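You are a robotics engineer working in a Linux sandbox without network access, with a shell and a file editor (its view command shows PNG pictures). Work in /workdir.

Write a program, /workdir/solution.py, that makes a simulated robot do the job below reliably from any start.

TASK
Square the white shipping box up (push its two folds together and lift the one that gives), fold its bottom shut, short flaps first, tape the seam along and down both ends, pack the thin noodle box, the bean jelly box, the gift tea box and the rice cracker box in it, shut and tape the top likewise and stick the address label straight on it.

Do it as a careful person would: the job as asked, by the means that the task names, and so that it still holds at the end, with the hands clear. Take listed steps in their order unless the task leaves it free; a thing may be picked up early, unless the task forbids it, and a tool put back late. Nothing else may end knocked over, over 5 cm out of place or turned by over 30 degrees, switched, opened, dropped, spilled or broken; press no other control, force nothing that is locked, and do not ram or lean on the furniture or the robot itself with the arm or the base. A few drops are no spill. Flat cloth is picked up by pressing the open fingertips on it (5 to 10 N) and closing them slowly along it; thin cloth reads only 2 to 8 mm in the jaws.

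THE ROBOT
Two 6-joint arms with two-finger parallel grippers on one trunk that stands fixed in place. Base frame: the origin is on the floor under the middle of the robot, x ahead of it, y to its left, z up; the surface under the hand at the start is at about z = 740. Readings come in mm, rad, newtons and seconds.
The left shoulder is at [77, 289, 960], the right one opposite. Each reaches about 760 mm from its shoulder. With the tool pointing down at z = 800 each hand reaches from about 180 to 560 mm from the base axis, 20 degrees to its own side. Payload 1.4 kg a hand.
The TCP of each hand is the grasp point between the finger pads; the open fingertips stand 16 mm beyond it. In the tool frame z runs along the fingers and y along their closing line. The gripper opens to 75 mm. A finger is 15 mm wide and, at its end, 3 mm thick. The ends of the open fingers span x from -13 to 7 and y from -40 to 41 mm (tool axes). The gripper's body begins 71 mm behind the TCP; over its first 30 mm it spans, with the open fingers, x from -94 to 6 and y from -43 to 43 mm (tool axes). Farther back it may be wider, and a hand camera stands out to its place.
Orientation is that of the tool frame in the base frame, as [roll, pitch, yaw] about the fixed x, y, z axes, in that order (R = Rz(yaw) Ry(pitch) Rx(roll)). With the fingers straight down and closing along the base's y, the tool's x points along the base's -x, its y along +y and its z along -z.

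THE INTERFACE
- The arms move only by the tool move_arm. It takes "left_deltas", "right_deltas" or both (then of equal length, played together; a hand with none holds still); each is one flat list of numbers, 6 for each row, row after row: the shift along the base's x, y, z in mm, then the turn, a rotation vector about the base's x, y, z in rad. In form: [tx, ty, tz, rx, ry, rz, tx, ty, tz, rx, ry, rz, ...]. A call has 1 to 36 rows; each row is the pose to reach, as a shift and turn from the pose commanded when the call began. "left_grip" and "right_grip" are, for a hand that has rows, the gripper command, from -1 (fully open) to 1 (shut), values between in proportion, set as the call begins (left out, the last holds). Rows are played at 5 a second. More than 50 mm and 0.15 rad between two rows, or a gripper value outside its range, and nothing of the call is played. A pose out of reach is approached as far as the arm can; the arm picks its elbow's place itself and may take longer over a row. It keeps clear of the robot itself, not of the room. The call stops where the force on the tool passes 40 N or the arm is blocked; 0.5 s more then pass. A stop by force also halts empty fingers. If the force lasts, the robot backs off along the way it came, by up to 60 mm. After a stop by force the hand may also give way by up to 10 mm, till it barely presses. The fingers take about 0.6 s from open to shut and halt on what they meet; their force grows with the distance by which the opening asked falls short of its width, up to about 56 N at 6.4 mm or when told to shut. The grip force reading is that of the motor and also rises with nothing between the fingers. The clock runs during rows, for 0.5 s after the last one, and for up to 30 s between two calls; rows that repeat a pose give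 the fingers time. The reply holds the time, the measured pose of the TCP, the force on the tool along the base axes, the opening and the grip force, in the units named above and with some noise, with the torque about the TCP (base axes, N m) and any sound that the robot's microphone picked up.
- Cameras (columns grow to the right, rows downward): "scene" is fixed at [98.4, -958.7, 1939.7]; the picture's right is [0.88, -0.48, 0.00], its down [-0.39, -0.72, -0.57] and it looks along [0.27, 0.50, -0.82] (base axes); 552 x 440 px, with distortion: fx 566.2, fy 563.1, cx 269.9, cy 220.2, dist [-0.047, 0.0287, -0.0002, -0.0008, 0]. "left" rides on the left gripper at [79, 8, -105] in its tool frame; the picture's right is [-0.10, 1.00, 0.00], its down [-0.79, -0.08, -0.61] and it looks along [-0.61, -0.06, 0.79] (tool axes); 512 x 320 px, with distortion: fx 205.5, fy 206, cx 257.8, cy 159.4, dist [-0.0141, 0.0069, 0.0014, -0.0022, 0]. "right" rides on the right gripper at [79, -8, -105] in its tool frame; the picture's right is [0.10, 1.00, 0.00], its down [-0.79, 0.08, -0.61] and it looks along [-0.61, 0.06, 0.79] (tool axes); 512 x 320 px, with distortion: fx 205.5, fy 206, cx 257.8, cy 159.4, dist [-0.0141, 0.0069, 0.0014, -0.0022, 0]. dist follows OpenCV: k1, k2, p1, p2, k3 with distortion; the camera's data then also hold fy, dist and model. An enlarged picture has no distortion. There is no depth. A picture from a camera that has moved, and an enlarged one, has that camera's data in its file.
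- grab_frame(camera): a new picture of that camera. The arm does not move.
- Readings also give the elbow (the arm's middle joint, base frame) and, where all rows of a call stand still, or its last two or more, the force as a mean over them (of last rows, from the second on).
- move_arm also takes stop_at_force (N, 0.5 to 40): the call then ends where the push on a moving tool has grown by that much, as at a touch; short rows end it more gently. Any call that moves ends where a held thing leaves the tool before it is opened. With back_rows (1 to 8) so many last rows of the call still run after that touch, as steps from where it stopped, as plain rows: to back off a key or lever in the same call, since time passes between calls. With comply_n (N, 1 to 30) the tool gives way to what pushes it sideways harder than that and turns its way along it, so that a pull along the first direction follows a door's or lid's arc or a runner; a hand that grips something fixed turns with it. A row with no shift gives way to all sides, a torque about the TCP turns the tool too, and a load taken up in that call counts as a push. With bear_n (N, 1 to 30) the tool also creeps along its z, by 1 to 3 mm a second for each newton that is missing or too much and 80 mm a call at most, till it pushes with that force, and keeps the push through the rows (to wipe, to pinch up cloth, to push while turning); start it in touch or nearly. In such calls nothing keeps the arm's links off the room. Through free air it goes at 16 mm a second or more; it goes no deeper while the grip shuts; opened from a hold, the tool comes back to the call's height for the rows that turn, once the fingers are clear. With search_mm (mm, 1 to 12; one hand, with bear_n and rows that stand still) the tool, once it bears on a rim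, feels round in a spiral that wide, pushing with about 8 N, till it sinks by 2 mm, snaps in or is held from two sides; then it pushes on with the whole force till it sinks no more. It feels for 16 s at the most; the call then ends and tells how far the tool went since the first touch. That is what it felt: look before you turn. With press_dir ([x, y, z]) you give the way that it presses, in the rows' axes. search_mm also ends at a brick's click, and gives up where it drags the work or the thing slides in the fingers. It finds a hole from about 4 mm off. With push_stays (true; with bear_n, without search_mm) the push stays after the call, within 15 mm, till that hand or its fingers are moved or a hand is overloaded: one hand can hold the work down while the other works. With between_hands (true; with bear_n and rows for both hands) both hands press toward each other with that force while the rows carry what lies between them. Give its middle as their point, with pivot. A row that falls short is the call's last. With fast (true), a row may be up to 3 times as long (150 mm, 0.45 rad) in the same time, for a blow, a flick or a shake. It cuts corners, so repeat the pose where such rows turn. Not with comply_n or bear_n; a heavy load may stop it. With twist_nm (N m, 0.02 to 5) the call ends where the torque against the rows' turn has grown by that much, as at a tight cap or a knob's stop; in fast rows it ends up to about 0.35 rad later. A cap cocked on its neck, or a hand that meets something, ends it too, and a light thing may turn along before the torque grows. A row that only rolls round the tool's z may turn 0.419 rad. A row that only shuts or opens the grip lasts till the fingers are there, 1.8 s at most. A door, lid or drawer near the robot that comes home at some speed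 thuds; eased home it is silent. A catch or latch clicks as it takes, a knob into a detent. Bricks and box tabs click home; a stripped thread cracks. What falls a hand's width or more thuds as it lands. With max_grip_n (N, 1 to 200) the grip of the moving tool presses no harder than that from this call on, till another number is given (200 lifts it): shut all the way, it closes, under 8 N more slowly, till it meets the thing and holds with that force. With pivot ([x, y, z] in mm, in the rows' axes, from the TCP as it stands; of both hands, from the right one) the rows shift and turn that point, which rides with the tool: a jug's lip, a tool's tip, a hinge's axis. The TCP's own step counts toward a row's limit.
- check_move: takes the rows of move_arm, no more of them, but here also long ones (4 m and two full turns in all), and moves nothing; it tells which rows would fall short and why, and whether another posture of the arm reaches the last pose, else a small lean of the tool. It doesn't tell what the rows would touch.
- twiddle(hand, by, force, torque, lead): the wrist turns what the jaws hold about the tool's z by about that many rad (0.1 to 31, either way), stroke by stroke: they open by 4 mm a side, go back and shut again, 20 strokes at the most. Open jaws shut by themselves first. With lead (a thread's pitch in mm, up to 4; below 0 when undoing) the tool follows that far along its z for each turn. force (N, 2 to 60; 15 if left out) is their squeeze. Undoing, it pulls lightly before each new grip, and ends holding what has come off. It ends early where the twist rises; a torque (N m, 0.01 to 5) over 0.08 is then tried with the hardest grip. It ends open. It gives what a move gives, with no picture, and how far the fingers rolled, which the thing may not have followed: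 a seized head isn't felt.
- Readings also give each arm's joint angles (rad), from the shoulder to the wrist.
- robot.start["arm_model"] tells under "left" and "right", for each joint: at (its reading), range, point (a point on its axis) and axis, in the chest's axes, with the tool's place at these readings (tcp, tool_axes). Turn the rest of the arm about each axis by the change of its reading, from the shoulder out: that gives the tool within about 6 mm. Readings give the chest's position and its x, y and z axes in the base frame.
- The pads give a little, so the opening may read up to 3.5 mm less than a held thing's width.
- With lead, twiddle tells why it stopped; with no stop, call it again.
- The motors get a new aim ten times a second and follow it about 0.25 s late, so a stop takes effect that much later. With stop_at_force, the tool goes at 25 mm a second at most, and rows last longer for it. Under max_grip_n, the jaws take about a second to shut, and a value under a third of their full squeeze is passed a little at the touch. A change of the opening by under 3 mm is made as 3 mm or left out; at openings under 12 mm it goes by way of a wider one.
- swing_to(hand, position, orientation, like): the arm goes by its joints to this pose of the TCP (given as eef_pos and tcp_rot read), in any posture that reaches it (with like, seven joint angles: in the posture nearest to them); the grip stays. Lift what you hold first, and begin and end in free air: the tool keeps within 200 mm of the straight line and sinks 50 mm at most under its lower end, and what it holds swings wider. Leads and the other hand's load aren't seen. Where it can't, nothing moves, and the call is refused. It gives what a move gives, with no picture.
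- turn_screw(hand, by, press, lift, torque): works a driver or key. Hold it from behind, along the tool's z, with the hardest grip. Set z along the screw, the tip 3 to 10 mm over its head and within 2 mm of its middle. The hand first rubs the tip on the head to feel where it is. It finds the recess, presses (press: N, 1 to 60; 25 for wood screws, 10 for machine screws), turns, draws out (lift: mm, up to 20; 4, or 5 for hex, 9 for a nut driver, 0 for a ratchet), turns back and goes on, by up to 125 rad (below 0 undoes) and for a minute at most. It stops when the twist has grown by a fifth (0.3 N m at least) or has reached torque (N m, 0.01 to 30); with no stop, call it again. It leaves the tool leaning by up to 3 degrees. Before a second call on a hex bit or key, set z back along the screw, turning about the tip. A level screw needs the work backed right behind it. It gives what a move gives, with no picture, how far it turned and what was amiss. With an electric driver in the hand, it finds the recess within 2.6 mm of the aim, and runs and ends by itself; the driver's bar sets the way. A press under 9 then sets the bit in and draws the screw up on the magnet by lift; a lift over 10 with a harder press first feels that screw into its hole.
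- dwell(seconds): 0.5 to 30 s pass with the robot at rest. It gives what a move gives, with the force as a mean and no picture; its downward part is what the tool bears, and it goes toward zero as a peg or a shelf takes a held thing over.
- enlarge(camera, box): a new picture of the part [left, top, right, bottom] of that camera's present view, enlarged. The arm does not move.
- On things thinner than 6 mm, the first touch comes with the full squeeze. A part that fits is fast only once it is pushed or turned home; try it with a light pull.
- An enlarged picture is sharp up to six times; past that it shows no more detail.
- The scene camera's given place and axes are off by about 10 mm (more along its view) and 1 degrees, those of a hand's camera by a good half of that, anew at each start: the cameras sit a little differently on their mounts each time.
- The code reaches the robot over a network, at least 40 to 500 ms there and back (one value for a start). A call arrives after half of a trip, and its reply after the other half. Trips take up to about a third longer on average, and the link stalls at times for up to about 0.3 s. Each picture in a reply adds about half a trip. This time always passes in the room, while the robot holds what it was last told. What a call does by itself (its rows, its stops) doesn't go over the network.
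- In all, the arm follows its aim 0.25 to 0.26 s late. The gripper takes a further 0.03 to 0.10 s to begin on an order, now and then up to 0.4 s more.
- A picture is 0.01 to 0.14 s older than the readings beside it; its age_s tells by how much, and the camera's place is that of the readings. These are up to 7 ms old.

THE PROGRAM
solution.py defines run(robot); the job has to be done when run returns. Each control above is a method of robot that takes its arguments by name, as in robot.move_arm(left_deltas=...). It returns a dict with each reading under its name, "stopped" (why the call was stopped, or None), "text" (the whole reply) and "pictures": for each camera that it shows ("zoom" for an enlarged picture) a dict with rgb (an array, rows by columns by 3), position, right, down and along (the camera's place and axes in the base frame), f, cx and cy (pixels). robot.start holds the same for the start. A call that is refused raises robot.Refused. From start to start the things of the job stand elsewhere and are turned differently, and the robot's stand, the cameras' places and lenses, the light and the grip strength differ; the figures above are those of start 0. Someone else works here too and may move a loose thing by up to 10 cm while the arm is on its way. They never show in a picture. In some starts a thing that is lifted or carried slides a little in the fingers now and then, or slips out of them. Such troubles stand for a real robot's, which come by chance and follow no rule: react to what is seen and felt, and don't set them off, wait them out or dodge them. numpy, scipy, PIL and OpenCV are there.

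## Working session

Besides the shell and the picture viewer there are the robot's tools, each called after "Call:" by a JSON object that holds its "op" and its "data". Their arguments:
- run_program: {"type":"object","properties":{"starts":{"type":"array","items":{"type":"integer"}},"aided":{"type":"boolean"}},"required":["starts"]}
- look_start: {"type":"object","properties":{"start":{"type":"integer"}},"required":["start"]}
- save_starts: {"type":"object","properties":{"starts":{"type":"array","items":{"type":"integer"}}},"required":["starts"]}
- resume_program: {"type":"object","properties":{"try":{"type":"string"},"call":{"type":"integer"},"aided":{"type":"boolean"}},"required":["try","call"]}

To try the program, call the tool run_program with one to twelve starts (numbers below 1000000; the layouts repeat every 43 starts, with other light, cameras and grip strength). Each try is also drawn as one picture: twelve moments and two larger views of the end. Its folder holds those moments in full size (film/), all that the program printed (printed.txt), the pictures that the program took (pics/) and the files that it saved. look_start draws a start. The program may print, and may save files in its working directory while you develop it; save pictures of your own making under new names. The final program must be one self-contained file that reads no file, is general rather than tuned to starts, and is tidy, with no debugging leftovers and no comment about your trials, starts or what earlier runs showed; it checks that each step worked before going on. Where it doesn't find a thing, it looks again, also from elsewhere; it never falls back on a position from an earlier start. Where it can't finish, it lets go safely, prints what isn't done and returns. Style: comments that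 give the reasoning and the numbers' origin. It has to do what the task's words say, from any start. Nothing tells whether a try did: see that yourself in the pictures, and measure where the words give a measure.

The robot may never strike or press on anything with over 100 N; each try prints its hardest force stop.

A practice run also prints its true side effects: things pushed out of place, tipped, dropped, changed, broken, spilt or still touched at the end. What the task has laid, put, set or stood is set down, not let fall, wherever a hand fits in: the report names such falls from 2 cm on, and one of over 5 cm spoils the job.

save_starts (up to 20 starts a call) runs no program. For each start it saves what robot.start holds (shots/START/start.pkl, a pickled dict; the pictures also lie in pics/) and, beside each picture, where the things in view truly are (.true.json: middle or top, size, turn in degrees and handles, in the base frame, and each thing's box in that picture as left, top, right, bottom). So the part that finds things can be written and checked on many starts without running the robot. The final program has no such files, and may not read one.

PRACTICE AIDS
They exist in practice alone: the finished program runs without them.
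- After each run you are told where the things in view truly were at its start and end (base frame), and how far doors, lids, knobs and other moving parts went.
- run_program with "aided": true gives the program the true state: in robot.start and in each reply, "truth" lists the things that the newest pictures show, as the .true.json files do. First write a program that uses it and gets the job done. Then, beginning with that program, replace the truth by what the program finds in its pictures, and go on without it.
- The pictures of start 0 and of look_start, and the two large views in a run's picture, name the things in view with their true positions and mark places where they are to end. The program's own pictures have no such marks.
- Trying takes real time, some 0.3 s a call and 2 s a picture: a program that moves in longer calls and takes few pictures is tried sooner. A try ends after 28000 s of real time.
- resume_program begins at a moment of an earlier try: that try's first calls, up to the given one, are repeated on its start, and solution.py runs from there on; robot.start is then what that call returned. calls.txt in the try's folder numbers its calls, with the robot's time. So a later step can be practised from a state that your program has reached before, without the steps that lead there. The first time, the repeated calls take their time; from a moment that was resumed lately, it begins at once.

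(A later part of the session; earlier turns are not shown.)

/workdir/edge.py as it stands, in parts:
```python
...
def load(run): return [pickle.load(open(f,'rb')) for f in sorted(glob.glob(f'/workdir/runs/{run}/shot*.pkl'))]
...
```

View /workdir/runs/089_start109/film.png

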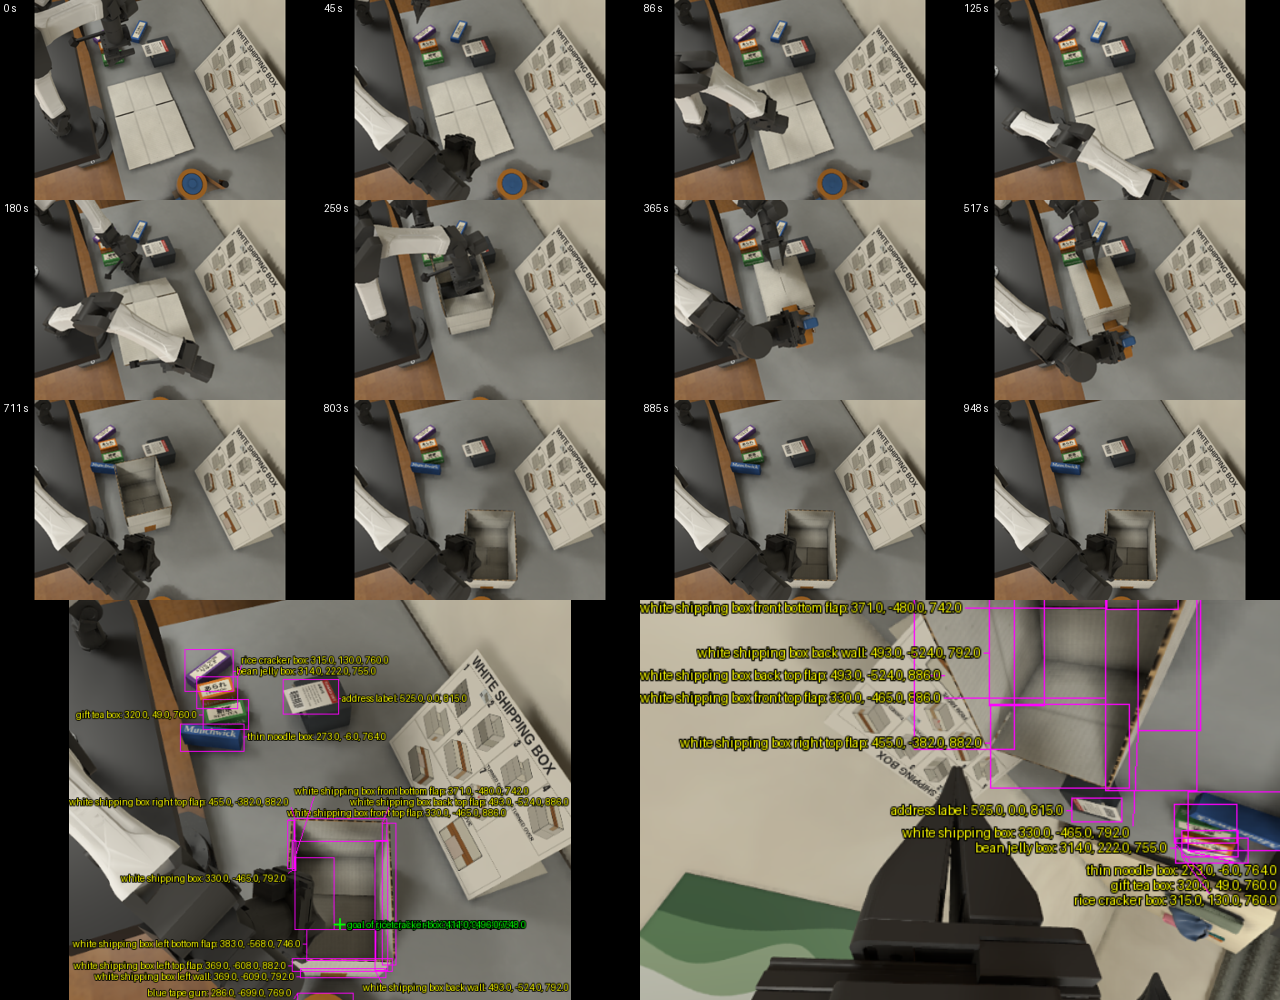

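```bash
cd /workdir && grep -a -n -E '^\[(3[6-9][0-9]|4[0-4][0-9]) |true' runs/089_start109/log.txt | tail -32 | cut -c1-230; echo; awk '$2>670 && $2<800' runs/089_start109/moves.txt | cut -c1-170
```

```text
17:      true gun ([279, -698, 769], 4, 0) expected  gap 63.6
39:      true box [ 391.  -244.5  829. ] -91.9
42:      true box [ 385.5 -245.5  885. ] -94.0
76:      true gun ([382, -546, 1003], 88, 90) expected [ 403.2 -532.8 1005.3] gap 21.8
116:      true gun ([377, -543, 1005], 90, 90) expected [ 399.1 -529.3 1006.3] gap 21.8
138:      true box [ 374.5 -242.   876. ] 91.2
141:      true box [ 397.5 -246.   867.5] 88.4
147:      true box [ 372. -240.  829.] 87.7
150:      true box [ 385.  -245.   799.5] 86.2
167:[365 700s] gripped thin noodle box 0.0 48.0
168:[369 711s] box
170:[372 711s]    find the carton (array([ 402.6, -231.7,  -91.9,    0. ]), 131, 292, 32)
171:[372 711s] put_in thin noodle box (1, np.float64(0.0), np.float64(0.0), np.float64(0.0), np.float64(0.0))
172:[375 718s]    find the thin noodle box (array([272.8,   2.8, 155.2,   0. ]), 9, 19, 3)
173:[378 722s]    find the thin noodle box (array([278.4,   9.3, 158.4,   0. ]), 41, 76, 17)
174:[380 726s] box
176:[383 726s]    find the carton (array([ 286. , -312.8,  -82.5,    0. ]), 12, 66, -10)
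177:[386 731s]    find the carton (array([ 306.3, -348.9,  -76.7,    0. ]), 8, 64, -12)
178:[399 753s]    find the carton (array([ 297.4, -289.3,  -96. ,    0. ]), 15, 143, -30)
180:[399 753s] end
182:[414 781s] box
184:[417 781s]    find the carton (array([ 312.2, -381.8,  -77.7,    0. ]), 6, 53, -10)
185:[420 792s]    find the carton (array([ 312.2, -380.3,  -77.5,    0. ]), 6, 54, -10)
186:[433 813s]    find the carton (array([ 299.8, -283.6,  -95.6,    0. ]), 17, 151, -31)
188:[433 813s] end
190:[448 841s] box

345 670.6 put:167 l tip=[359.3 -22.7 769.2] d=[ 0.8  1.5 -5.2] F=[-0.8 -0.7 -1.4] g=47.5 
346 671.4 put:167 l tip=[358.4 -23.4 769.4] d=[-0.1  3.3 -9.3] F=[ 2.3 -1.4 -2.2] g=47.3 
347 672.2 put:167 l tip=[359.  -24.  771.9] d=[ -1.1   3.8 -10. ] F=[ 0.  -0.2 -2.2] g=47.3 
348 673.9 let_go:172 l tip=[359.8 -24.6 749.1] d=[-0.8  0.5 -0.7] F=[ 6.6 -5.5 -2.6] g=47.3 
349 675.5 let_go:176 l tip=[359.7 -24.6 749.2] d=[-0.5  0.8 -0.4] F=[-1.1  1.9  0.2] g=57.4 
350 676.9 let_go:177 l tip=[358.3 -23.8 788.9] d=[-1.3  1.3 -4.3] F=[-1.   1.6 -2.2] g=57.4 
351 678.1 hand_on:183 l tip=[359.9 -23.1 870.3] d=[-0.5  1.6 -4. ] F=[-3.8  2.9 -1.4] g=57.4 
352 681.7 rest:67 l tip=[ 325.1  347.8 1102.5] d=[ 0.3 -1.9  1.6] F=[1.5 1.1 4.2] g=0.0 
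356 686.1 take:140 r tip=[303.9 -77.7 959.5] d=[2.5 0.9 0.3] F=[-5.4 -3.7 -2.7] g=66.0 
357 688.6 take:141 r tip=[362.1 -23.8 810.6] d=[1.5 0.4 2.1] F=[ 0.8 -0.4  0.2] g=66.0 
359 689.7 take:144 r tip=[360.7 -23.6 789.8] d=[ 1.1 -0.9  1.8] F=[-3.8 -4.2  0.5] g=66.0 
360 690.5 take:145 r tip=[360.7 -21.9 789.2] d=[2.  0.3 2.6] F=[ 4.4  2.1 -0.5] g=66.0 
361 691.3 take:145 r tip=[360.1 -23.6 787.1] d=[ 2.4 -0.6  1.6] F=[1.1 0.  0.6] g=66.0 
362 692.0 take:145 r tip=[357.9 -23.  786.1] d=[ 0.8 -0.3  0.3] F=[-0.3  0.3 -1.6] g=66.0 
363 693.5 take:146 r tip=[361.3 -20.9 767.5] d=[ 1.4  1.7 19.2] F=[2.2 2.  6. ] g=66.0 
364 694.3 take:147 r tip=[360.2 -10.4 750.9] d=[ 5.3 16.  18. ] F=[-2.2 -1.5  2.5] g=66.2 
365 700.5 take:148 r tip=[356.5 -23.8 739.4] d=[1.8 3.3 7.7] F=[-0.8 -0.4  3.3] g=0.0 
366 702.3 take:151 r tip=[355.3 -49.2 743.4] d=[ -0.4 -21.2  12.5] F=[ 1.5 -3.6  5.3] g=65.3 
367 704.0 take:152 r tip=[361.  -24.8 805.5] d=[ 0.9 -1.8 -2.9] F=[ 6.1  3.6 -1.7] g=65.8 
368 706.4 put_in:216 r tip=[306.3 -76.  957.5] d=[ 4.6  1.  -2. ] F=[1.4 1.9 0.1] g=65.8 
369 710.7 rest:67 r tip=[ 369.4 -560.2 1046.8] d=[-3.9 -0.3  0.4] F=[ 2.1 -5.9  2.7] g=0.0 
373 715.1 take:140 r tip=[303.  -76.8 964. ] d=[2.  0.  4.4] F=[-0.5 -1.2 -0.3] g=66.0 
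374 717.7 take:141 r tip=[361.6 -21.3 813.2] d=[1.9 1.2 4.8] F=[0.  0.2 1.3] g=66.0 
376 722.2 rest:67 l tip=[ 325.   348.  1101.1] d=[ 0.3 -2.1  0.2] F=[-0.2  0.8  0. ] g=0.0 r tip=[ 374.2 -559.5 1044.2] d=[ 0.8  0.2 -2.4] F=[-1.9  5.8 -4.1] g=0.0 
379 724.5 put_in:216 r tip=[ 374.4 -558.4  969.1] d=[0.8 1.3 4. ] F=[-0.1 -0.7  1.7] g=0.0 
380 726.1 rest:67 r tip=[ 374.3 -559.6 1047.4] d=[1.  0.1 0.8] F=[-0.3  1.5 -1.2] g=0.0 
384 731.0 rest:67 l tip=[ 324.9  347.9 1101.4] d=[ 0.2 -2.1  0.2] F=[-0.4  0.3 -0.8] g=0.0 r tip=[ 374.3 -559.6 1047.4] d=[1.  0.  0.9] F=[-1.1  2.6 -1.2] g=0.0 
387 736.1 rest:67 l tip=[ 324.9  347.9 1101.4] d=[ 0.2 -2.1  0.2] F=[-0.1 -0.5  0.9] g=0.0 r tip=[ 374.3 -559.6 1047.4] d=[ 1.1 -0.1  1. ] F=[-0.4  1.4 -0.9] g=0.0 
390 738.1 look_aside:120 l tip=[ 375.8  322.2 1160.6] d=[-1.9  0.8 -2.2] F=[-0.8  1.1 -0.7] g=0.0 
392 740.6 look_aside:120 l tip=[ 484.8  192.6 1033.4] d=[0.2 1.4 0.3] F=[-1.9  0.2 -1.2] g=0.0 
394 742.9 rest:67 l tip=[ 324.1  348.5 1102.4] d=[-0.4 -1.5  1.8] F=[ 1.6 -0.9  0.9] g=0.0 
395 745.1 look_aside:120 r tip=[ 399.8 -459.  1227.4] d=[ 0.7 -0.8  1.4] F=[-0.6 -0.7 -1.2] g=0.0 
397 749.0 look_aside:120 r tip=[ 388.9 -653.6 1056.5] d=[-2.5  3.4 -1.2] F=[-1.5  1.8 -0.5] g=0.0 
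399 752.8 rest:67 r tip=[ 375.4 -559.8 1045.6] d=[ 2.4  0.  -1.3] F=[ 1.4 -0.5 -0.4] g=0.0 
402 764.4 rest:67 l tip=[ 323.9  348.4 1101.7] d=[-0.7 -1.2  1.3] F=[ 1.3 -0.4  0.2] g=0.0 r tip=[ 375.4 -559.8 1045.6] d=[ 2.1  0.  -1.3] F=[ 1.3 -1.1  1.5] g=0.0 
405 766.4 look_aside:120 l tip=[ 377.5  323.  1160.8] d=[ 0.7  1.4 -1.7] F=[1.5 1.2 0.3] g=0.0 
407 768.9 look_aside:120 l tip=[ 481.1  190.2 1031.1] d=[-3.  -1.2 -2. ] F=[-3.6  0.1 -2.2] g=0.0 
409 771.2 rest:67 l tip=[ 324.2  347.8 1102.9] d=[-0.3 -2.   2.3] F=[ 0.9 -0.1 -0.5] g=0.0 
410 773.4 look_aside:120 r tip=[ 396.8 -458.2 1221.7] d=[-2.4 -0.3 -3.8] F=[ 0.1 -0.5  0.8] g=0.0 
412 777.3 look_aside:120 r tip=[ 392.8 -653.6 1058.9] d=[1.  2.9 0.4] F=[-1.6  2.  -1.7] g=0.0 
414 781.0 rest:67 r tip=[ 373.  -561.1 1044. ] d=[-0.2 -1.5 -1.5] F=[ 0.8 -1.2  0.1] g=0.0 
418 791.5 rest:67 l tip=[ 324.2  347.8 1102.9] d=[-0.4 -1.9  2. ] F=[0.7 0.7 0.3] g=0.0 r tip=[ 372.4 -561.6 1044.7] d=[-0.4 -1.5 -1.5] F=[ 1.3 -1.3  1.6] g=0.0 
421 796.5 rest:67 l tip=[ 324.   347.7 1102.2] d=[-0.5 -1.8  2. ] F=[ 0.7 -0.5  1.2] g=0.0 r tip=[ 372.4 -561.6 1044.7] d=[-0.5 -1.4 -1.5] F=[ 1.4 -0.6  0.5] g=0.0 
424 798.6 look_aside:120 l tip=[ 375.1  322.3 1161.2] d=[-1.9  0.7 -1.3] F=[-0.7  0.7 -1.8] g=0.0 
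```

```bash
cd /workdir && sed -n 150,168p runs/089_start109/log.txt | cut -c1-230; cat src/survey.py
```

```text
      true box [ 385.  -245.   799.5] 86.2
[312 625s] box
   ang  backT=1 backW=91 frontT=0 leftB=90 leftT=1 leftW=89 ('box', [302.0, -241.0, 792.0], 86.0, 90)
[315 625s]    find the carton (array([ 403.1, -232.2,  -92. ,    0. ]), 156, 292, 54)
## checkpoint s7 call 315 t 625.4
== 8 packing
[327 643s] box
   ang  backT=1 backW=91 frontT=0 leftB=90 leftT=1 leftW=89 ('box', [302.0, -241.0, 792.0], 86.0, 90)
[330 643s]    find the carton (array([ 403.1, -232.5,  -92. ,    0. ]), 137, 292, 39)
[330 643s] hand_on thin noodle box (1, np.float64(0.0), np.float64(-0.0), np.float64(-0.0), np.float64(0.0)) [360. -25.   0.]
[333 654s]    find the thin noodle box (array([499.1, 203.7,  55.5,   0. ]), 36, 41, 24)
[339 662s] gripped thin noodle box 47.5 48.0
[352 682s] box
   ang  backT=1 backW=91 frontT=0 leftB=90 leftT=1 leftW=89 ('box', [302.0, -241.0, 792.0], 86.0, 90)
[355 682s]    find the carton (array([ 402.6, -233.1,  -91.9,    0. ]), 133, 292, 34)
[355 682s] put_in thin noodle box (1, np.float64(0.0), np.float64(0.0), np.float64(0.0), np.float64(0.0))
[358 689s]    find the thin noodle box (array([359.4, -23. ,  -0.5,   0. ]), 33, 41, 21)
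[365 700s] gripped thin noodle box 0.0 48.0
[369 711s] box
from vision import *

# ---------------------------------------------------------------- the job

# Joint angles (degrees) at which a hand is out of the other's way and its camera shows the working place.
WATCH = {'left': (-15, -20, 95, 70, 70, -45), 'right': (-55, 10, 85, 70, 45, -100)}
# Postures, all 120 mm or more over the table, that turn every joint widely and between them show the whole table.
TOUR = {'left': [(-65, 5, 115, 45, 40, -100), (10, 25, 145, -60, 55, -80), (10, 10, 115, -10, 45, -85), (5, -20, 150, 10, 90, -45),
                 (40, 0, 125, 40, 130, -100), (25, 20, 95, 55, 120, -70), (10, 50, 25, 70, 85, -60), (10, 50, 60, 70, 50, -20),
                 (10, 5, 135, 15, 35, 70), (10, 15, 120, 70, 70, 15), (-50, 30, 105, 75, 55, -35), (5, 20, 110, 75, 40, -95)],
        'right': [(-35, 15, 160, -65, 70, -70), (-35, 0, 160, -50, 55, -70), (-15, 45, 80, 40, 145, -90), (-15, 15, 100, 60, 130, -95),
                  (50, 20, 120, 70, 110, -15), (55, 35, 100, 35, 145, -100), (50, -5, 150, -10, 135, 90), (30, 35, 75, 75, 105, 90),
                  (-50, 20, 130, 75, 45, 65), (-30, 30, 100, 65, 50, 95), (-20, 15, 130, 65, 35, -55), (-45, 45, 70, 60, 35, -95)]}

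# Further postures from which to look for a thing that the hands at rest do not see.
ASIDE = {'left': [(10, -15, 85, 65, 100, -50), (10, 25, 60, 70, 70, -20)], 'right': [(-25, -10, 75, 65, 80, -85), (-45, 30, 50, 70, 100, 0)]}


class Block:
    """Something box-shaped on the table. u is its long axis, v = z x u."""

    def __init__(self, pose, size, floor=0.0):
        self.pose, self.c, self.yaw, self.size = vec(*pose[:3]), vec(pose[0], pose[1], TABLE + floor), pose[2], vec(*size)
        self.u, self.v = turn(Z, self.yaw).T[:2]

    def at(self, along, across=0.0, up=0.0):
        """A point measured from the middle of the top."""
        return self.c + along * self.u + across * self.v + (self.size[2] + up) * Z

    def distance(self, points):
        d = np.abs((points - self.c) @ np.c_[self.u, self.v, Z]) - self.size * [0.5, 0.5, 1]
        return np.linalg.norm(np.maximum(d, 0), axis=-1) + np.minimum(d.max(-1), 0)

    def outline(self):
        s = np.linspace(-0.5, 0.5, 11)
        rim = np.array([(a, b) for a in s for b in s if max(abs(a), abs(b)) == 0.5]) * self.size[:2]
        return self.c + rim @ np.array([self.u, self.v])


def part_of(pose, offset, size):
    """The block that lies at `offset` in the frame of a thing with this pose."""
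    return Block(np.r_[pose[:2] + turn(Z, pose[2])[:2, :2] @ offset, pose[2]], size)


def flat_block(pose):
    return part_of(pose, (85, 0), (416, 274, 14))


class Survey(Robot):
    def __init__(self, robot):
        super().__init__(robot)
        self.box = None
        self.held = {}                  # for a hand that carries something: its name, and how to put it back
        self.slant = None               # while the left hand holds the label: the angle of the fingers to it
        self.lost = None                # what has slipped out of a hand and is still to be found
        self.fallen = set()             # what has slipped out at any time, and so may lie otherwise than at the start

    def look(self, *hands):
        views = []
        for h in hands or HANDS:
            picture = self.call('grab_frame', camera=h)['pictures'][h]
            views.append(View(picture, h, self.arm, {k: self.joints(k) for k in HANDS}, {k: self.gap(k) for k in HANDS}))
        return views

    def rest(self, *hands):
        hands = hands or HANDS
        self.swing(**{h: np.radians(WATCH[h]) for h in hands}, hold=1, grip={h: 1 for h in hands})
        for h in hands:
            self.make_sure(h)

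    def tour(self):
        views = []
        for h in HANDS:
            for posture in TOUR[h]:
                self.swing(**{h: np.radians(posture)}, hold=2)
                views += self.look(h)
            self.rest(h)
        return views

    def survey(self):
        """Calibrates the arms on the flat carton and finds everything on the table."""
        self.rest()
        for _ in range(3):                      # again if the carton was moved meanwhile
            views = self.look()
            wide = lambda view: [pose for yaw in range(-135, 225, 90)
                                 for pose in search(FLAT, [view], grid((420, -180), 260, 14), range(yaw, yaw + 90, 6), slack=9)]
            first = max((best_match(FLAT, [view], wide(view), **UNCALIBRATED) for view in views), key=lambda m: m.score)
            views += self.tour()
            pose, agreed = calibrate(self.arm, views, first.pose[:3])
            if all(sum(view.hand == h for view in agreed) >= 8 for h in HANDS):
                break
        else:
            raise Trouble('the flat carton is not to be seen')
        self.take_stock(pose, views)

    def take_stock(self, flat, views):
        self.flat = flat
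        self.edge = table_edge(views, flat)
        self.free_to = flat_block(flat).outline()[:, 0].max()           # beyond this x, the instruction card may stand
        self.gun = self.home = self.find_gun(views)
        self.label = self.find_label(views)
        self.goods = {name: self.find_item(name, views) for name in GOODS}

    def find(self, what, finder, views, good=0.5):
        """The match that finder(views) gives; where it is not sure, the hands look from elsewhere."""
        for more in (self.look, self.look_aside, None):
            match = finder(views)
            self.note('   find', what, match and (match.pose[:4], match.hits, int(match.seen), round(match.score)))  #dev
            if match and match.hits >= 20 and match.share >= good:
                return match
            if more:
                self.rest()
                views = more()
        raise Trouble(f'{what} is not to be seen')

    def look_aside(self):
        views = self.look()
        for h in HANDS:
            for posture in ASIDE[h]:
                self.swing(**{h: np.radians(posture)}, hold=2)
                views += self.look(h)
            self.rest(h)
        return views

    def find_flat(self, views):
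        return self.find('the flat carton', lambda views: around(FLAT, views, self.flat, 0.75), views, 0.65).pose[:3]

    def find_gun(self, views, near=None):
        yaws, left = (range(0, 360, 8), self.station[1] + 150) if 'gun' in self.fallen else (range(-60, 91, 8), -330)
        anywhere = lambda views: locate(GUN, views, 40, yaws, reach=125, allowed=lambda p: p[1] < left)
        return self.find('the tape gun', lambda views: (near is not None and nearby(GUN, views, near, 0.55)) or anywhere(views), views).pose[:3]

    def find_label(self, views, near=None):
        anywhere = lambda views: locate(LABEL, views, 75, range(-60, 61, 8), RED, 70, lambda p: p[0] > 380 and -250 < p[1] < 330)
        return self.find('the label', lambda views: (near is not None and nearby(LABEL, views, near, 0.55)) or anywhere(views), views).pose[:3]

    def match_item(self, name, views, near=None):
        shapes = [Item(name, on_side) for on_side in {False, name in self.fallen}]
        outside = lambda p: p[0] > self.edge and p[1] > -330 and (not self.box or self.box.distance(vec(p[0], p[1], TABLE)) > 0)
        matches = [] if near is None else [nearby(shape, views, near, 0.55) for shape in shapes]
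        if not any(matches):
            matches = [locate(shape, views, shape.size[2] / 2, range(0, 180, 12), allowed=outside) for shape in shapes]
        return max(filter(None, matches), key=lambda match: match.score, default=None)

    def find_item(self, name, views, near=None):
        match = self.find('the ' + name, lambda views: self.match_item(name, views, near), views)
        return Block(match.pose, match.shape.size)

    def check_goods(self, views):
        """Follows the goods that these views show. Returns whether someone has moved one."""
        before = dict(self.goods)
        for name, item in before.items():
            match = self.match_item(name, views, item.pose)
            if match and match.hits >= 20 and match.share >= 0.55:
                self.goods[name] = Block(match.pose, match.shape.size)
        moved = [(name, item.pose, self.goods[name].pose) for name, item in before.items() if np.linalg.norm(self.goods[name].c - item.c) > 6]  #dev
        if moved: self.note('   MOVED', moved)  #dev
        return any(np.linalg.norm(self.goods[name].c - item.c) > 10 for name, item in before.items())

    def find_box(self, *states):
        """Finds the carton, and returns which of these states it is in."""
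        def finder(views):
            near = [nearby(state, views, self.box.pose, 0.42, state.shears) for state in states]
            if not any(near) or max(match.score for match in near if match) < 35:
                near = [around(state, views, self.box.pose, 0.42, state.shears) for state in states]
            return max(filter(None, near), key=lambda match: match.score)

        self.note('box', truth=True)  #dev
        match = self.find('the carton', finder, self.look(), 0.3)            # half-folded flaps hide many of its edges
        self.box, self.shear = Block(match.pose, match.shape.size), match.pose[3]
        return match.shape
```

```bash
cd /workdir && cat pick.py | head -40; ls runs/089_start109/ | head -20; ls runs/089_start109/pics | awk -F_ '$1>=335 && $1<=385' | tr '\n' ' '; sed -n 1,45p dev2.py
```

```text
"""pick.py RUN s:regex[:max] ... -> v/a.png of the shots whose 'cam tag' matches"""
import glob,pickle,cv2,re,sys,os,numpy as np
ims=[]; W=int(os.environ.get('W',400)); K=int(os.environ.get('K',4)); H=W*4//5
for a in sys.argv[2:]:
    s,rx,*n=a.split(':'); P=[pickle.load(open(f,'rb')) for f in sorted(glob.glob(f'/workdir/runs/{sys.argv[1]}_start{s}/shot*.pkl'))]
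    P=[p for p in P if re.search(rx,f"{p['cam']} {p['tag']} {p['call']}")]
    if n: P=P[:int(n[0])] if int(n[0])>0 else P[int(n[0]):]
    for p in P:
        h=min(H,W*p['rgb'].shape[0]//p['rgb'].shape[1]); im=np.zeros((H,W,3),np.uint8); im[:h]=cv2.resize(p['rgb'],(W,h),interpolation=cv2.INTER_AREA)[...,::-1]
        cv2.putText(im,f"{s} {p['call']} {p['tag'][-22:]}",(3,14),0,0.5,(0,255,255),1); ims.append(im)
while len(ims)%K: ims.append(ims[0]*0)
cv2.imwrite('/workdir/v/a.png',np.vstack([np.hstack(ims[i:i+K]) for i in range(0,len(ims),K)]))
calls.txt
film
film.png
log.txt
moves.txt
pics
printed.txt
s0.ck
s1.ck
s2.ck
s3.ck
s4.ck
s5.ck
s6.ck
s7.ck
shot000.pkl
shot001.pkl
shot002.pkl
shot003.pkl
shot004.pkl
339_zoom.json 339_zoom.png 340_left.json 340_left.png 341_right.json 341_right.png 349_zoom.json 349_zoom.png 351_zoom.json 351_zoom.png 356_zoom.json 356_zoom.png 357_left.json 357_left.png 358_right.json 358_right.png 359_left.json 359_left.png 360_right.json 360_right.png 362_left.json 362_left.png 364_left.json 364_left.png 367_right.json 367_right.png 370_right.json 370_right.png 372_zoom.json 372_zoom.png 373_left.json 373_left.png 374_right.json 374_right.png 377_left.json 377_left.png """development wrapper for the src modules"""
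import sys; sys.path.insert(0,'/workdir/src')
from steps3 import *
import glob, pickle, os, time, traceback
np.set_printoptions(precision=1,suppress=True,linewidth=220)
_log=[None]
def log(*a):
    if _log[0] is None: _log[0]=open('log.txt','a')
    print(*a,file=_log[0],flush=True)
def dev(Base):
  class Dev(Base):
    def __init__(s,robot,state=None):
        if state is None: s.calls=0; s.truth={}; Base.__init__(s,robot); s.see(robot.start); s.scene=robot.start['pictures']['scene']
        else:
            s.__dict__.update(attempts=dict.fromkeys(GOODS,0),unsure=set(),aims=cycle((0,5,-5)),box=None,slant=None,label_laid=False,held={},lost=None,fallen=set(),stacks={1:7.,-1:7.}); s.__dict__.update(pickle.load(open(state,'rb'))); s.robot=robot
        s.shots=0
    def see(s,r):
        s.fresh=set()
        for t in r.get('truth') or []: k=t['name'].replace('white shipping ',''); s.truth[k]=t; s.fresh.add(k)
    def call(s,name,**a):
        r=Base.call(s,name,**a); s.calls+=1; s.see(r)
        for l in r['text'].split('\n'):
            if l.startswith('heard') or 'out of reach' in l: log('   ~',l,'call',s.calls)
        if name=='move_arm':
            with open('moves.txt','a') as f:
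                w=[x for x in traceback.extract_stack() if '/src/steps' in x.filename or 'survey' in x.filename][-1:]
                print(s.calls,s.now['clock'],*[f'{x.name}:{x.lineno}' for x in w],*[f"{h[0]} tip={s.tip(h)} d={s.read_pose(h)[0]-s.told[h][0]-a[h+'_deltas'][-6:-3]} F={s.force(h)} g={s.gap(h)}" for h in HANDS if h+'_deltas' in a],r['stopped'] or '',file=f)
        if name in ('grab_frame','enlarge'):
            pic=dict(r['pictures']['zoom' if name=='enlarge' else a['camera']]); pic['cam']=a['camera']
            pic['tag']='>'.join(f.name for f in traceback.extract_stack()[:-1] if '/src/' in f.filename and f.name not in ('look','<listcomp>'))[-40:]
            pic['state']={k:v for k,v in s.now.items() if k not in ('pictures','arm_model')}; pic['truth']=dict(s.truth); pic['fresh']=s.fresh; pic['error']={h:s.arm[h].error for h in HANDS}; pic['load']={h:s.arm[h].load for h in HANDS}; pic['call']=s.calls
            pickle.dump(pic,open(f'shot{s.shots:03d}.pkl','wb')); s.shots+=1
        return r
    trace=()
    def move(s,*a,**k):
        Base.move(s,*a,**k)
        w=traceback.extract_stack()[-2]
        if w.name in s.trace: s.note(f'{w.name}:{w.lineno}',*[f"{h[0]} {s.tip(h)} e={s.pose(h)[0]-s.goal(h)[0]}" for h in HANDS if h in k],truth=True)
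    def failed(s,e):
        log('FAILED',repr(e)[:260],' '.join(f'{f.name}:{f.lineno}' for f in traceback.extract_tb(e.__traceback__) if '/src/' in f.filename))
        s.note('end',truth=True); s.shot(); s.fails=getattr(s,'fails',0)+1
        if s.fails>s.patience: raise SystemError('enough')
    patience=6
    def save(s,name):
        pickle.dump({k:v for k,v in s.__dict__.items() if k!='robot'},open(name+'.ck','wb')); log('## checkpoint',name,'call',s.calls,'t',s.now['clock'])
```

```bash
cd /workdir && python3 - <<'E'
import glob,pickle,numpy as np
for f in sorted(glob.glob('runs/089_start109/shot*.pkl')):
    p=pickle.load(open(f,'rb'))
    if 330<=p['call']<=378:
        t=p['truth'].get('thin noodle box'); print(p['call'],p['cam'],p['tag'][-25:],round(p['state']['clock']),'thin noodle box' in p['fresh'],t.get('centre'),t['yaw'],t.get('tilt'))
E
W=512 K=3 python3 pick.py 089 '109: (35[358]|37[025])$'
```

```text
330 right >pack>straighten>find_box 643 True [496.0, 188.0, 754.0] 54.0 0
333 left >hand_on>take>still_there 654 True [496.0, 188.0, 754.0] 54.0 0
353 scene >pack>straighten>find_box 682 True [352.0, -35.0, 754.0] -2.0 0
354 left >pack>straighten>find_box 682 True [352.0, -35.0, 754.0] -2.0 0
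355 right >pack>straighten>find_box 682 True [352.0, -35.0, 754.0] -2.0 0
358 right k>put_in>take>still_there 689 True [352.0, -35.0, 754.0] -2.0 0
370 scene >pack>straighten>find_box 711 True [273.0, -6.0, 764.0] -26.0 90
371 left >pack>straighten>find_box 711 True [273.0, -6.0, 764.0] -26.0 90
372 right >pack>straighten>find_box 711 True [273.0, -6.0, 764.0] -26.0 90
375 right k>put_in>take>still_there 718 True [273.0, -6.0, 764.0] -26.0 90
377 left till_there>find_item>find 722 True [273.0, -6.0, 764.0] -26.0 90
378 right till_there>find_item>find 722 True [273.0, -6.0, 764.0] -26.0 90
```

View /workdir/v/a.png

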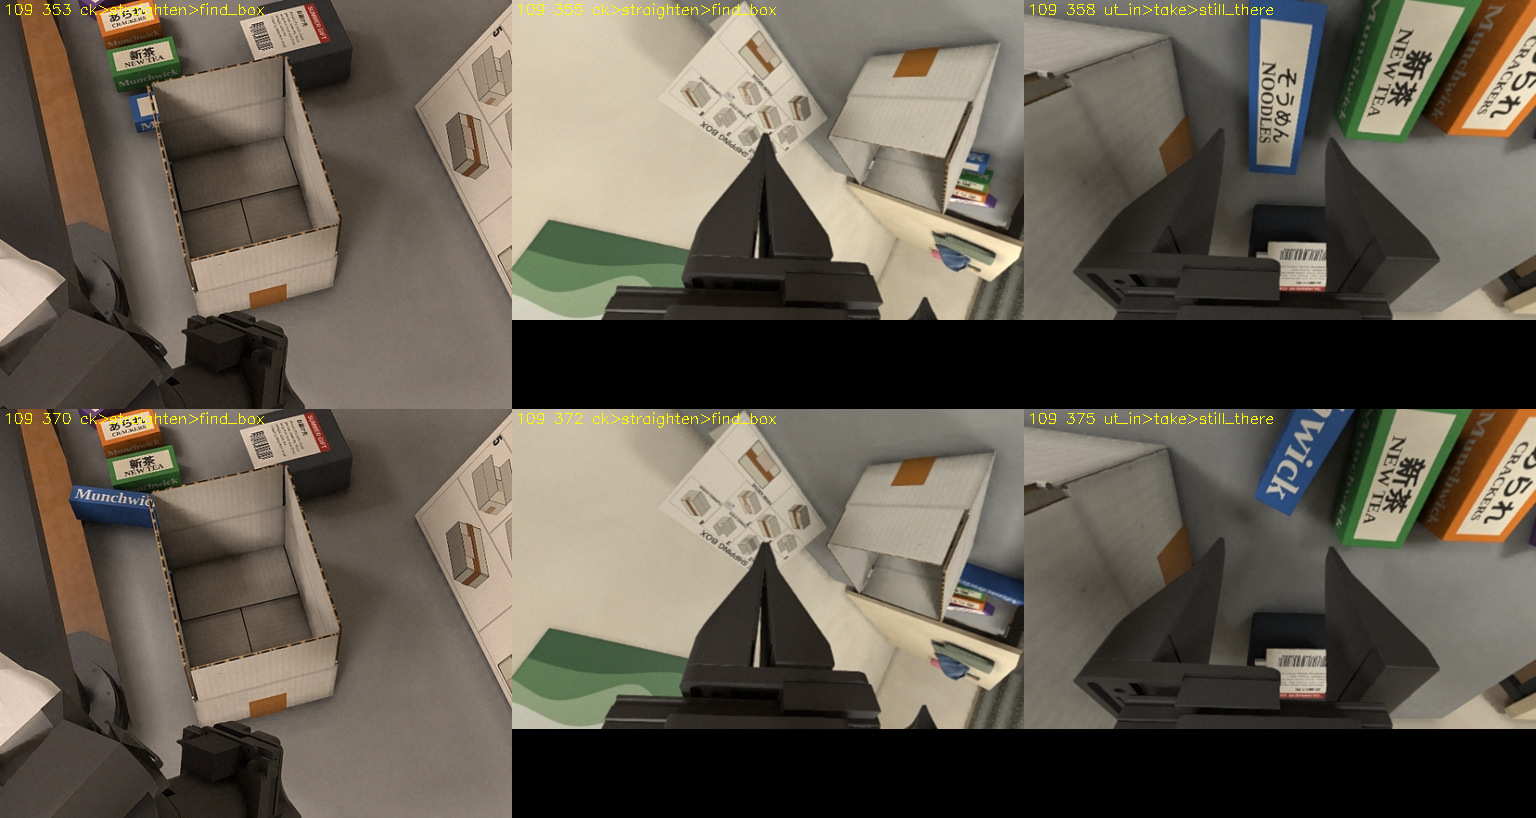

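```bash
cd /workdir && grep -a -n -A200 '== 8 packing' runs/089_start95/log.txt | grep -a -v -E ' box$|ang ' | cut -c1-250 | head -48; grep -a -n -B12 -A12 'blocked' runs/089_start95/moves.txt | cut -c1-200
```

```text
181:== 8 packing
184-[392 934s]    find the carton (array([ 399.4, -262.4,  -92.1,    0. ]), 156, 292, 53)
185-[392 934s] hand_on thin noodle box (1, np.float64(0.0), np.float64(-7.0), np.float64(-0.0), np.float64(0.0)) [320.  85. -75.]
186-[395 946s]    find the thin noodle box (array([548.9, 167.8,  28.9,   0. ]), 47, 47, 33)
187-[402 958s] gripped thin noodle box 49.7 48.0
190-[415 979s]    find the carton (array([ 399.3, -262.1,  -92. ,    0. ]), 156, 292, 52)
191-[415 979s] put_in thin noodle box (-1, np.float64(0.0), np.float64(0.0), np.float64(-0.0), np.float64(0.0))
192-[418 989s]    find the thin noodle box (array([327. ,  84.8, -74.5,   0. ]), 41, 41, 29)
193-[425 1001s] gripped thin noodle box 47.3 48.0
196-      true [([434, -259, 761], 88, 0), ([376, -35, 755], -1, 0), ([414, 69, 760], -98, 0), ([425, 187, 760], 93, 0)]
199-[444 1029s]    find the carton (array([ 399. , -262.5,  -92. ,    0. ]), 153, 292, 48)
200-[444 1029s] put_in bean jelly box (1, np.float64(0.0), np.float64(0.0), np.float64(0.0), np.float64(0.0))
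201-[447 1039s]    find the bean jelly box (array([450. , -93.3, 177.6,   0. ]), 32, 32, 22)
204-[452 1046s]    find the carton (array([ 399.1, -262.2,  -91.9,    0. ]), 146, 292, 41)
205-[452 1046s] hand_on gift tea box (-1, np.float64(0.0), np.float64(-0.0), np.float64(0.0), np.float64(0.0)) [ 380.  -15. -180.]
206-[455 1066s]    find the gift tea box (array([414.3,  67.6,  82.2,   0. ]), 42, 46, 28)
207-[460 1076s] gripped gift tea box 51.6 52.0
210-[475 1100s]    find the carton (array([ 399.3, -262.1,  -92. ,    0. ]), 145, 292, 45)
211-[475 1100s] put_in gift tea box (-1, np.float64(0.0), np.float64(-0.0), np.float64(0.0), np.float64(0.0))
212-[478 1119s]    find the gift tea box (array([ 383.4,  -11.5, -180.2,    0. ]), 43, 46, 29)
213-[484 1130s] gripped gift tea box 51.6 52.0
214-FAILED Trouble('stopped in row 1 (right hand): the arm was blocked (forearm on something outside); the commanded pose is now the measured one') attempt:395 pack:258 put_in:211 put:168 let_go:176 grip:394 play:291 break_off:304
215-[493 1148s] end
219-[515 1183s]    find the carton (array([ 404.7, -266.7,  -89.2,    0. ]), 153, 292, 53)
220-[515 1183s] hand_on rice cracker box (-1, np.float64(0.0), np.float64(-0.0), np.float64(0.0), np.float64(0.0)) [ 380.  -15. -180.]
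221-[518 1192s]    find the rice cracker box (array([425.2, 185.4,  92.7,   0. ]), 43, 46, 29)
222-[523 1202s] gripped rice cracker box 52.1 54.0
225-[539 1226s]    find the carton (array([ 404.8, -266.6,  -89.2,    0. ]), 158, 292, 55)
226-[539 1226s] put_in rice cracker box (-1, np.float64(0.0), np.float64(-0.0), np.float64(0.0), np.float64(0.0))
227-[542 1235s]    find the rice cracker box (array([ 383.3,  -11.8, -179.9,    0. ]), 43, 46, 29)
228-[549 1248s] gripped rice cracker box 51.8 54.0
231-      true [([440, -261, 761], 91, 0), ([450, -94, 755], -2, 0), ([388, -255, 767], 89, 0), ([375, -267, 807], 91, 0)]
234-[570 1282s]    find the carton (array([ 404.5, -267.2,  -89.2,    0. ]), 153, 292, 53)
238-[589 1351s]    find the carton (array([ 404.7, -267. ,  -89.3,    0. ]), 159, 292, 57)
239-[589 1351s] tug bean jelly box (1, np.float64(24.0), np.float64(-14.0), np.float64(-0.0), np.float64(-14.0)) [439.1 -28.4  -3.5]
240-[592 1390s]    find the bean jelly box (array([448.5, -93.3,  -1.8,   0. ]), 32, 36, 21)
241-[599 1402s] gripped bean jelly box 44.2 40.0
244-[618 1435s]    find the carton (array([ 404.6, -267. ,  -89.2,    0. ]), 157, 292, 56)
248-[637 1505s]    find the carton (array([ 404.7, -267.4,  -89.2,    0. ]), 159, 292, 58)
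249-[637 1505s] tug bean jelly box (1, np.float64(24.0), np.float64(-14.0), np.float64(-0.0), np.float64(0.0)) [439.4 -26.8  -4.1]
250-[640 1544s]    find the bean jelly box (array([443.2, -92.7,  -2.4,   0. ]), 33, 33, 23)
251-[646 1555s] gripped bean jelly box 43.9 40.0
252-[664 1590s]    MOVED [('bean jelly box', array([439.4, -26.8,  -4.1]), array([445.8, -35. , 174.5]))]
255-[667 1590s]    find the carton (array([ 404.8, -266.7,  -89.2,    0. ]), 160, 292, 60)
256-[667 1590s] hand_on bean jelly box (-1, np.float64(12.0), np.float64(0.0), np.float64(-0.0), np.float64(0.0)) [ 380.  -15. -180.]
257-[670 1600s]    find the bean jelly box (array([446.1, -30.7, 175.5,   0. ]), 34, 39, 22)
258-[675 1610s] gripped bean jelly box 39.6 40.0
261-[691 1634s]    find the carton (array([ 404.9, -266. ,  -89.2,    0. ]), 157, 292, 57)
327-481 1123.6 take:145 r tip=[383.8 -10.7 799.8] d=[ 0.8 -0.8  0.6] F=[ 1.4  1.8 -0.4] g=70.1 
328-482 1125.4 take:146 r tip=[383.7 -10.3 763.8] d=[0.5 0.8 3.5] F=[-8.4 -5.3  1.1] g=70.1 
329-483 1126.5 take:147 r tip=[383.1 -11.4 759.9] d=[0.5 1.  3.7] F=[-5.3 -2.9  1.2] g=70.1 
330-484 1130.5 take:148 r tip=[383.5 -11.8 756.8] d=[0.1 0.5 0.6] F=[ 0.1 -0.2  0.7] g=51.6 
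331-485 1132.5 take:155 r tip=[381.1 -12.2 807.2] d=[-2.  -0.5 -7.6] F=[ 0.3 -1.1 -1.7] g=51.6 
332-486 1135.3 put_in:207 r tip=[331.8 -55.7 955.9] d=[ 0.5  2.2 -2.9] F=[ 1.2  0.9 -2.3] g=51.6 
333-487 1138.5 put_in:208 r tip=[ 397.9 -259.8  962.4] d=[-1.4  2.3 -2.7] F=[7.9 2.9 2. ] g=51.6 
334-488 1139.6 put_in:209 r tip=[ 398.  -262.7  964.3] d=[-2.4  1.8 -4.1] F=[-3.6  1.1 -4.7] g=51.6 
335-489 1140.8 put_in:209 r tip=[ 399.6 -261.   965.2] d=[-2.5  2.7 -3.8] F=[ 2.6  1.4 -0.2] g=51.6 
336-490 1142.8 put_in:210 r tip=[ 380.7 -261.7  882.3] d=[-0.7 -0.7 -0.3] F=[1.5 0.4 0.3] g=51.6 
337-491 1144.7 put:166 r tip=[ 367.3 -261.3  796.2] d=[-0.3 -0.7 -0.4] F=[-4.8 -0.3  0.1] g=51.6 
338-492 1146.3 let_go:172 r tip=[ 385.4 -256.1  782.3] d=[16.9  4.5 10. ] F=[-2.3 -0.6  4.1] g=51.6 
339:493 1147.5 let_go:176 r tip=[ 389.8 -256.8  782.8] d=[20.9  3.9 10.3] F=[ 1.9 -0.2 -0.5] g=61.4 stopped in row 1 (right hand): the arm was blocked (forearm on something outside); the commanded pos
340-496 1150.7 back_off:114 r tip=[ 389.2 -256.2  782.9] d=[-0.5  0.3 -0.2] F=[-0.4  0.9  0.2] g=73.4 
341-497 1155.1 back_off:117 r tip=[ 340.9 -265.4  965.3] d=[-2.9 -1.5 -3.1] F=[4.3 1.1 0. ] g=73.4 
342-498 1158.1 rest:67 l tip=[ 326.4  335.1 1102.3] d=[ 0.4  0.1 -0.4] F=[ 0.1 -0.3  1.4] g=0.0 r tip=[ 355.3 -556.6 1033. ] d=[-2.2  1.  -2.4] F=[-0.5  1.  -1.2] g=0.0 
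343-503 1164.0 look_aside:120 l tip=[ 376.8  305.4 1159.2] d=[-0.3 -0.4 -0. ] F=[-0.9  0.4 -4.4] g=0.0 
344-505 1167.5 look_aside:120 l tip=[ 480.2  175.5 1036.3] d=[1.3 1.7 0.1] F=[-2.4  0.8 -0.7] g=0.0 
345-507 1170.8 rest:67 l tip=[ 327.5  334.6 1104. ] d=[ 1.7 -0.1  1.5] F=[ 1.1 -0.3  2.4] g=0.0 
346-508 1173.3 look_aside:120 r tip=[ 384.5 -464.6 1206.7] d=[-0.1  0.8 -2.4] F=[-0.3  0.6 -1.2] g=0.0 
347-510 1178.2 look_aside:120 r tip=[ 367.1 -652.1 1049. ] d=[-0.7  2.8 -0.3] F=[-2.1  2.2 -1.7] g=0.0 
348-512 1182.9 rest:67 r tip=[ 358.9 -557.1 1034.5] d=[ 0.7 -0.2 -0.7] F=[ 0.2  0.6 -0.6] g=0.0 
349-516 1189.8 take:140 l tip=[423.3 188.2 854.1] d=[-1.3  2.6 -0.1] F=[-6.7  2.5 -0.3] g=72.5 
350-517 1191.8 take:141 l tip=[425.3 186.4 822.9] d=[0.7 0.9 2.8] F=[-0.5  1.   1.3] g=72.5 
351-519 1193.8 take:144 l tip=[425.5 186.6 802.1] d=[0.6 1.2 2. ] F=[0.4 0.9 0.1] g=72.5 
```

```bash
cd /workdir && grep -n "^def \|^class " src/vision.py; sed -n '/^def search/,/^def table_edge/p' src/vision.py | head -150
```

```text
6:def colour(hue, width=22.0):
16:def white(rgb):
21:def dark(rgb):
28:class View:
132:class Shape:
156:def cuboid(size, foot=(0, 0, 0)):
167:def border(*corners):
173:def search(shape, views, places, yaws, slack=5.0, shears=(0,)):
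194:def grid(centre, reach, step):
199:class Match:
223:def best_match(shape, views, poses, **options):
227:def nearby(shape, views, guess, good, shears=(0,)):
234:def around(shape, views, guess, good, shears=(0,)):
240:def locate(shape, views, height, yaws, channel=None, reach=45, allowed=lambda p: True):
259:def flat_carton():
269:def panel(middle, a, b, normal):
274:class Carton(Shape):
296:class Item(Shape):
326:def calibrate(arms, views, guess):
357:def table_edge(views, flat):
def search(shape, views, places, yaws, slack=5.0, shears=(0,)):
    """The poses of the grid that lay the shape's edges on those of the pictures best, within `slack` px; the best first."""
    places = np.c_[places, np.zeros(len(places))]
    turns = [(yaw, shear) for yaw in yaws for shear in shears]
    scores = np.zeros((len(turns), len(places)))
    for view in views:
        distances = view.edge_distances(shape.channel)
        for score, turned in zip(scores, turns):
            points, *rest = shape.at((0, 0, *turned))
            pixels, normal, seen = view.outline(points + places[:, None], *rest)
            direction = np.rint(np.arctan2(normal[..., 1], normal[..., 0]) * 8 / np.pi).astype(int) % 16
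            match = np.maximum(1 - (distances[(direction, *view.index(pixels))] / slack) ** 2, 0)
            score += (seen * (match - 0.3)).sum(1)              # 0.3: what a wrong pose finds by chance
    best = []
    for k in np.argsort(-scores, axis=None)[:400]:
        pose = np.r_[places[k % len(places), :2], turns[k // len(places)]]
        if len(best) < 4 and all(np.abs(pose - other).max() > 17 for other in best):
            best.append(pose)
    return best


def grid(centre, reach, step):
    steps = np.arange(-(reach // step), reach // step + 1) * step
    return np.array([(centre[0] + a, centre[1] + b) for a in steps for b in steps if np.hypot(a, b) <= reach + step / 2])


class Match:
    """A shape's pose, refined on the pictures. spread: how far each of the pose's numbers may plausibly be off."""

    def __init__(self, shape, views, pose, spread=(15, 15, 8), reaches=(7, 4, 2.5)):
        self.shape, self.views = shape, views
        free = np.flatnonzero(spread)
        start = np.r_[pose, np.zeros(7 - len(pose))]
        scale = np.eye(7)[free] * np.array(spread)[free, None]
        x = np.zeros(len(free))
        for reach in reaches:
            self.edges = [view.edges_near(shape, start + x @ scale, reach) for view in views]
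            x = least_squares(lambda x: np.r_[self.misses(start + x @ scale), x], x, loss='cauchy', f_scale=reach / 3.5, max_nfev=12).x
        self.pose = start + x @ scale
        hit = np.abs(self.misses(self.pose)) < 1.2
        self.hits, self.seen = int(hit.sum()), sum(e[4] for e in self.edges)
        self.share = self.hits / max(self.seen, 1)
        self.score = hit @ np.minimum(np.concatenate([e[3] for e in self.edges]) / 0.07, 1) - 0.3 * self.seen      # shadows have soft edges

    def misses(self, pose, cameras=None):
        points = self.shape.at(pose)[0]
        return np.concatenate([((view.project(points[found], cameras and cameras[k]) - pixels) * normal).sum(1)
                               for k, (view, (found, pixels, normal, *_)) in enumerate(zip(self.views, self.edges))])


def best_match(shape, views, poses, **options):
    return max((Match(shape, views, pose, **options) for pose in poses), key=lambda match: match.score)


def nearby(shape, views, guess, good, shears=(0,)):
    """The shape within 30 mm and 9 degrees of the guess, if that share of its edges is found there."""
    poses = search(shape, views, grid(guess, 30, 6), guess[2] + np.arange(-9, 10, 3), 4, shears)
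    match = best_match(shape, views, poses, spread=(15, 15, 8, max(shears)))
    return match if match.hits >= 20 and match.share >= good else None


def around(shape, views, guess, good, shears=(0,)):
    """The shape near the guess, or else as far from it as a push or a slip may have taken it."""
    wide = lambda: search(shape, views, grid(guess, 170, 10), guess[2] + np.arange(-45, 46, 5), 6, shape.wide_shears)
    return nearby(shape, views, guess, good, shears) or best_match(shape, views, wide(), spread=(15, 15, 8, max(shears)))


def locate(shape, views, height, yaws, channel=None, reach=45, allowed=lambda p: True):
    """Finds a coloured thing anywhere on the table: patches of its colour tell where to try its shape."""
    spots = []
    for view in views:
        strong = np.uint8((view.image(channel or shape.channel) > 0.2) & view.clear)
        _, _, stats, middles = cv2.connectedComponentsWithStats(cv2.morphologyEx(strong, cv2.MORPH_CLOSE, np.ones((5, 5))))
        for p, area in zip(view.on_level(middles[1:], TABLE + height), stats[1:, cv2.CC_STAT_AREA]):
            if 15 < area < 25000 and 170 < p[0] < 820 and -900 < p[1] < 500 and allowed(p):
                spots.append(p)
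    spots, matches = np.array(spots), []
    while len(spots) and len(matches) < 4:
        near = np.linalg.norm(spots - spots[:, None], axis=2) < 35
        group = near[near.sum(1).argmax()]
        p, spots = spots[group].mean(0), spots[~group]
        close = sorted(views, key=lambda view: -view.detail(p))[:4]
        matches.append(best_match(shape, close, search(shape, close, grid(p, reach, 7), yaws, slack=4)))
    return max((m for m in matches if allowed(m.pose)), key=lambda m: m.score, default=None)


def flat_carton():
    """The flaps of the flat carton's upper layer; the origin lies under the middle of the lower layer's long wall."""
    edges = []
    for left, right, end in ((-117, 47, 133), (53, 287, 137)):
        at = lambda along, across: (along, across, np.interp(along, [-120, 50], [7.5, 13.5]))
        edges += border(at(right, 56), at(right, end), at(left, end), at(left, 56))
        edges += border(at(left, -56), at(left, -end), at(right, -end), at(right, -56))
    return Shape(white, edges, 12)


def panel(middle, a, b, normal):
    """The edges of a rectangle that reaches by a and by b either way from its middle, seen from one side only."""
    return [(middle + side - along, middle + side + along, normal, 0 * Z, -unit(side)) for side, along in ((a, b), (-a, b), (b, a), (-b, a))]


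class Carton(Shape):
    """The opened carton as white panels between dark slots and creases.

    axis: the way the tube runs; flaps: at which of its ends (-1, 1) the flaps still stand out;
    lids: whether the other ends are shut, rather than left out of the shape."""

    def __init__(self, axis, flaps, lids=True):
        across = Y + Z - axis
        low, high = (137 if end in flaps else 52.3 for end in (-1, 1))
        self.size = 247 * X + 177 * across + (low + high) * axis
        middle, edges = self.size[2] / 2 * Z + (low - high) / 2 * axis, []
        for out, along, far, half, hinge in ((X, across, 123.5, 88.5, 47), (across, X, 88.5, 123.5, 50.5)):
            for n in (out, -out):
                edges += panel(middle + far * n, (half - 1) * along, (hinge - 1) * axis, n)
                for end in flaps:
                    edges += panel(middle + far * n + end * (hinge + 43.5) * axis, (half - 6.5) * along, 42.5 * axis, n)
        for end in {-1, 1} - set(flaps) if lids else ():
            edges += panel(middle + end * 52.3 * axis, 117 * X, 87 * across, end * axis)
        self.shears = (-12, 0, 12) if len(flaps) == 2 else (0,)
        super().__init__(white, edges, 16, leans=int(across.argmax()))


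class Item(Shape):
    """One of the goods, upright or on its side, lying `floor` mm over the table."""

    def __init__(self, name, on_side=False, floor=0.0):
        (length, width, height), channel = GOODS[name]
        self.size = (length, height, width) if on_side else (length, width, height)
        super().__init__(channel, cuboid(self.size), 8, floor=floor)


FLAT = flat_carton()
TUBE, STANDING, BOTTOM_UP = Carton(Y, (-1, 1)), Carton(Z, (-1, 1)), Carton(Z, (-1,))
LYING, OPEN, SHUT = Carton(Y, (-1,)), Carton(Z, (1,)), Carton(Z, ())
WALLS = {BOTTOM_UP: Carton(Z, (-1,), False), SHUT: Carton(Z, (), False)}        # for a carton with half-folded flaps
TUBE.wide_shears = (0, 20, 40, 60)                      # it may have sunk back toward flat
# The gun's blue handle and hub; its x points from the handle to the roller.
GUN = Shape(BLUE, cuboid((128, 22, 32), (-89.5, -18, 13))
            + border(*[(37.5 + 36.5 * cosd(a), 9 + 36.5 * sind(a), 55) for a in range(0, 361, 18)]), 10)
# The white of the label on its feeder; its x points to the red band, which takes the last 14 of its 114 mm.
LABEL = Shape(white, border((43, -38, 75), (43, 38, 75), (-57, 38, 75), (-57, -38, 75), (43, -38, 75)), 8)
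# That band on the shut carton, in the label's frame; and by itself, drooping by 45 degrees from the hand that holds the label.
BAND = Shape(RED, panel(50 * X, 7 * X, 38 * Y, Z), 4, floor=SHUT.size[2])
HANGING_BAND = Shape(RED, panel(0 * X, 7 * unit(X - Z), 38 * Y, X + Z), 4, floor=SHUT.size[2] + 22)
GOODS = {'thin noodle box': ((140, 48, 28), BLUE), 'bean jelly box': ((130, 40, 30), PURPLE),
         'gift tea box': ((100, 52, 40), GREEN), 'rice cracker box': ((90, 54, 40), BROWN)}

# What the makers' figures allow an arm's errors to be (see Arm.error).
ERRORS = np.r_[np.radians([1, 1, 1, 3, 3, 3, 0.7, 1.2]), 4, 3, 2, 5, 5, 7, np.radians([0.5, 0.5, 0.5])]
```

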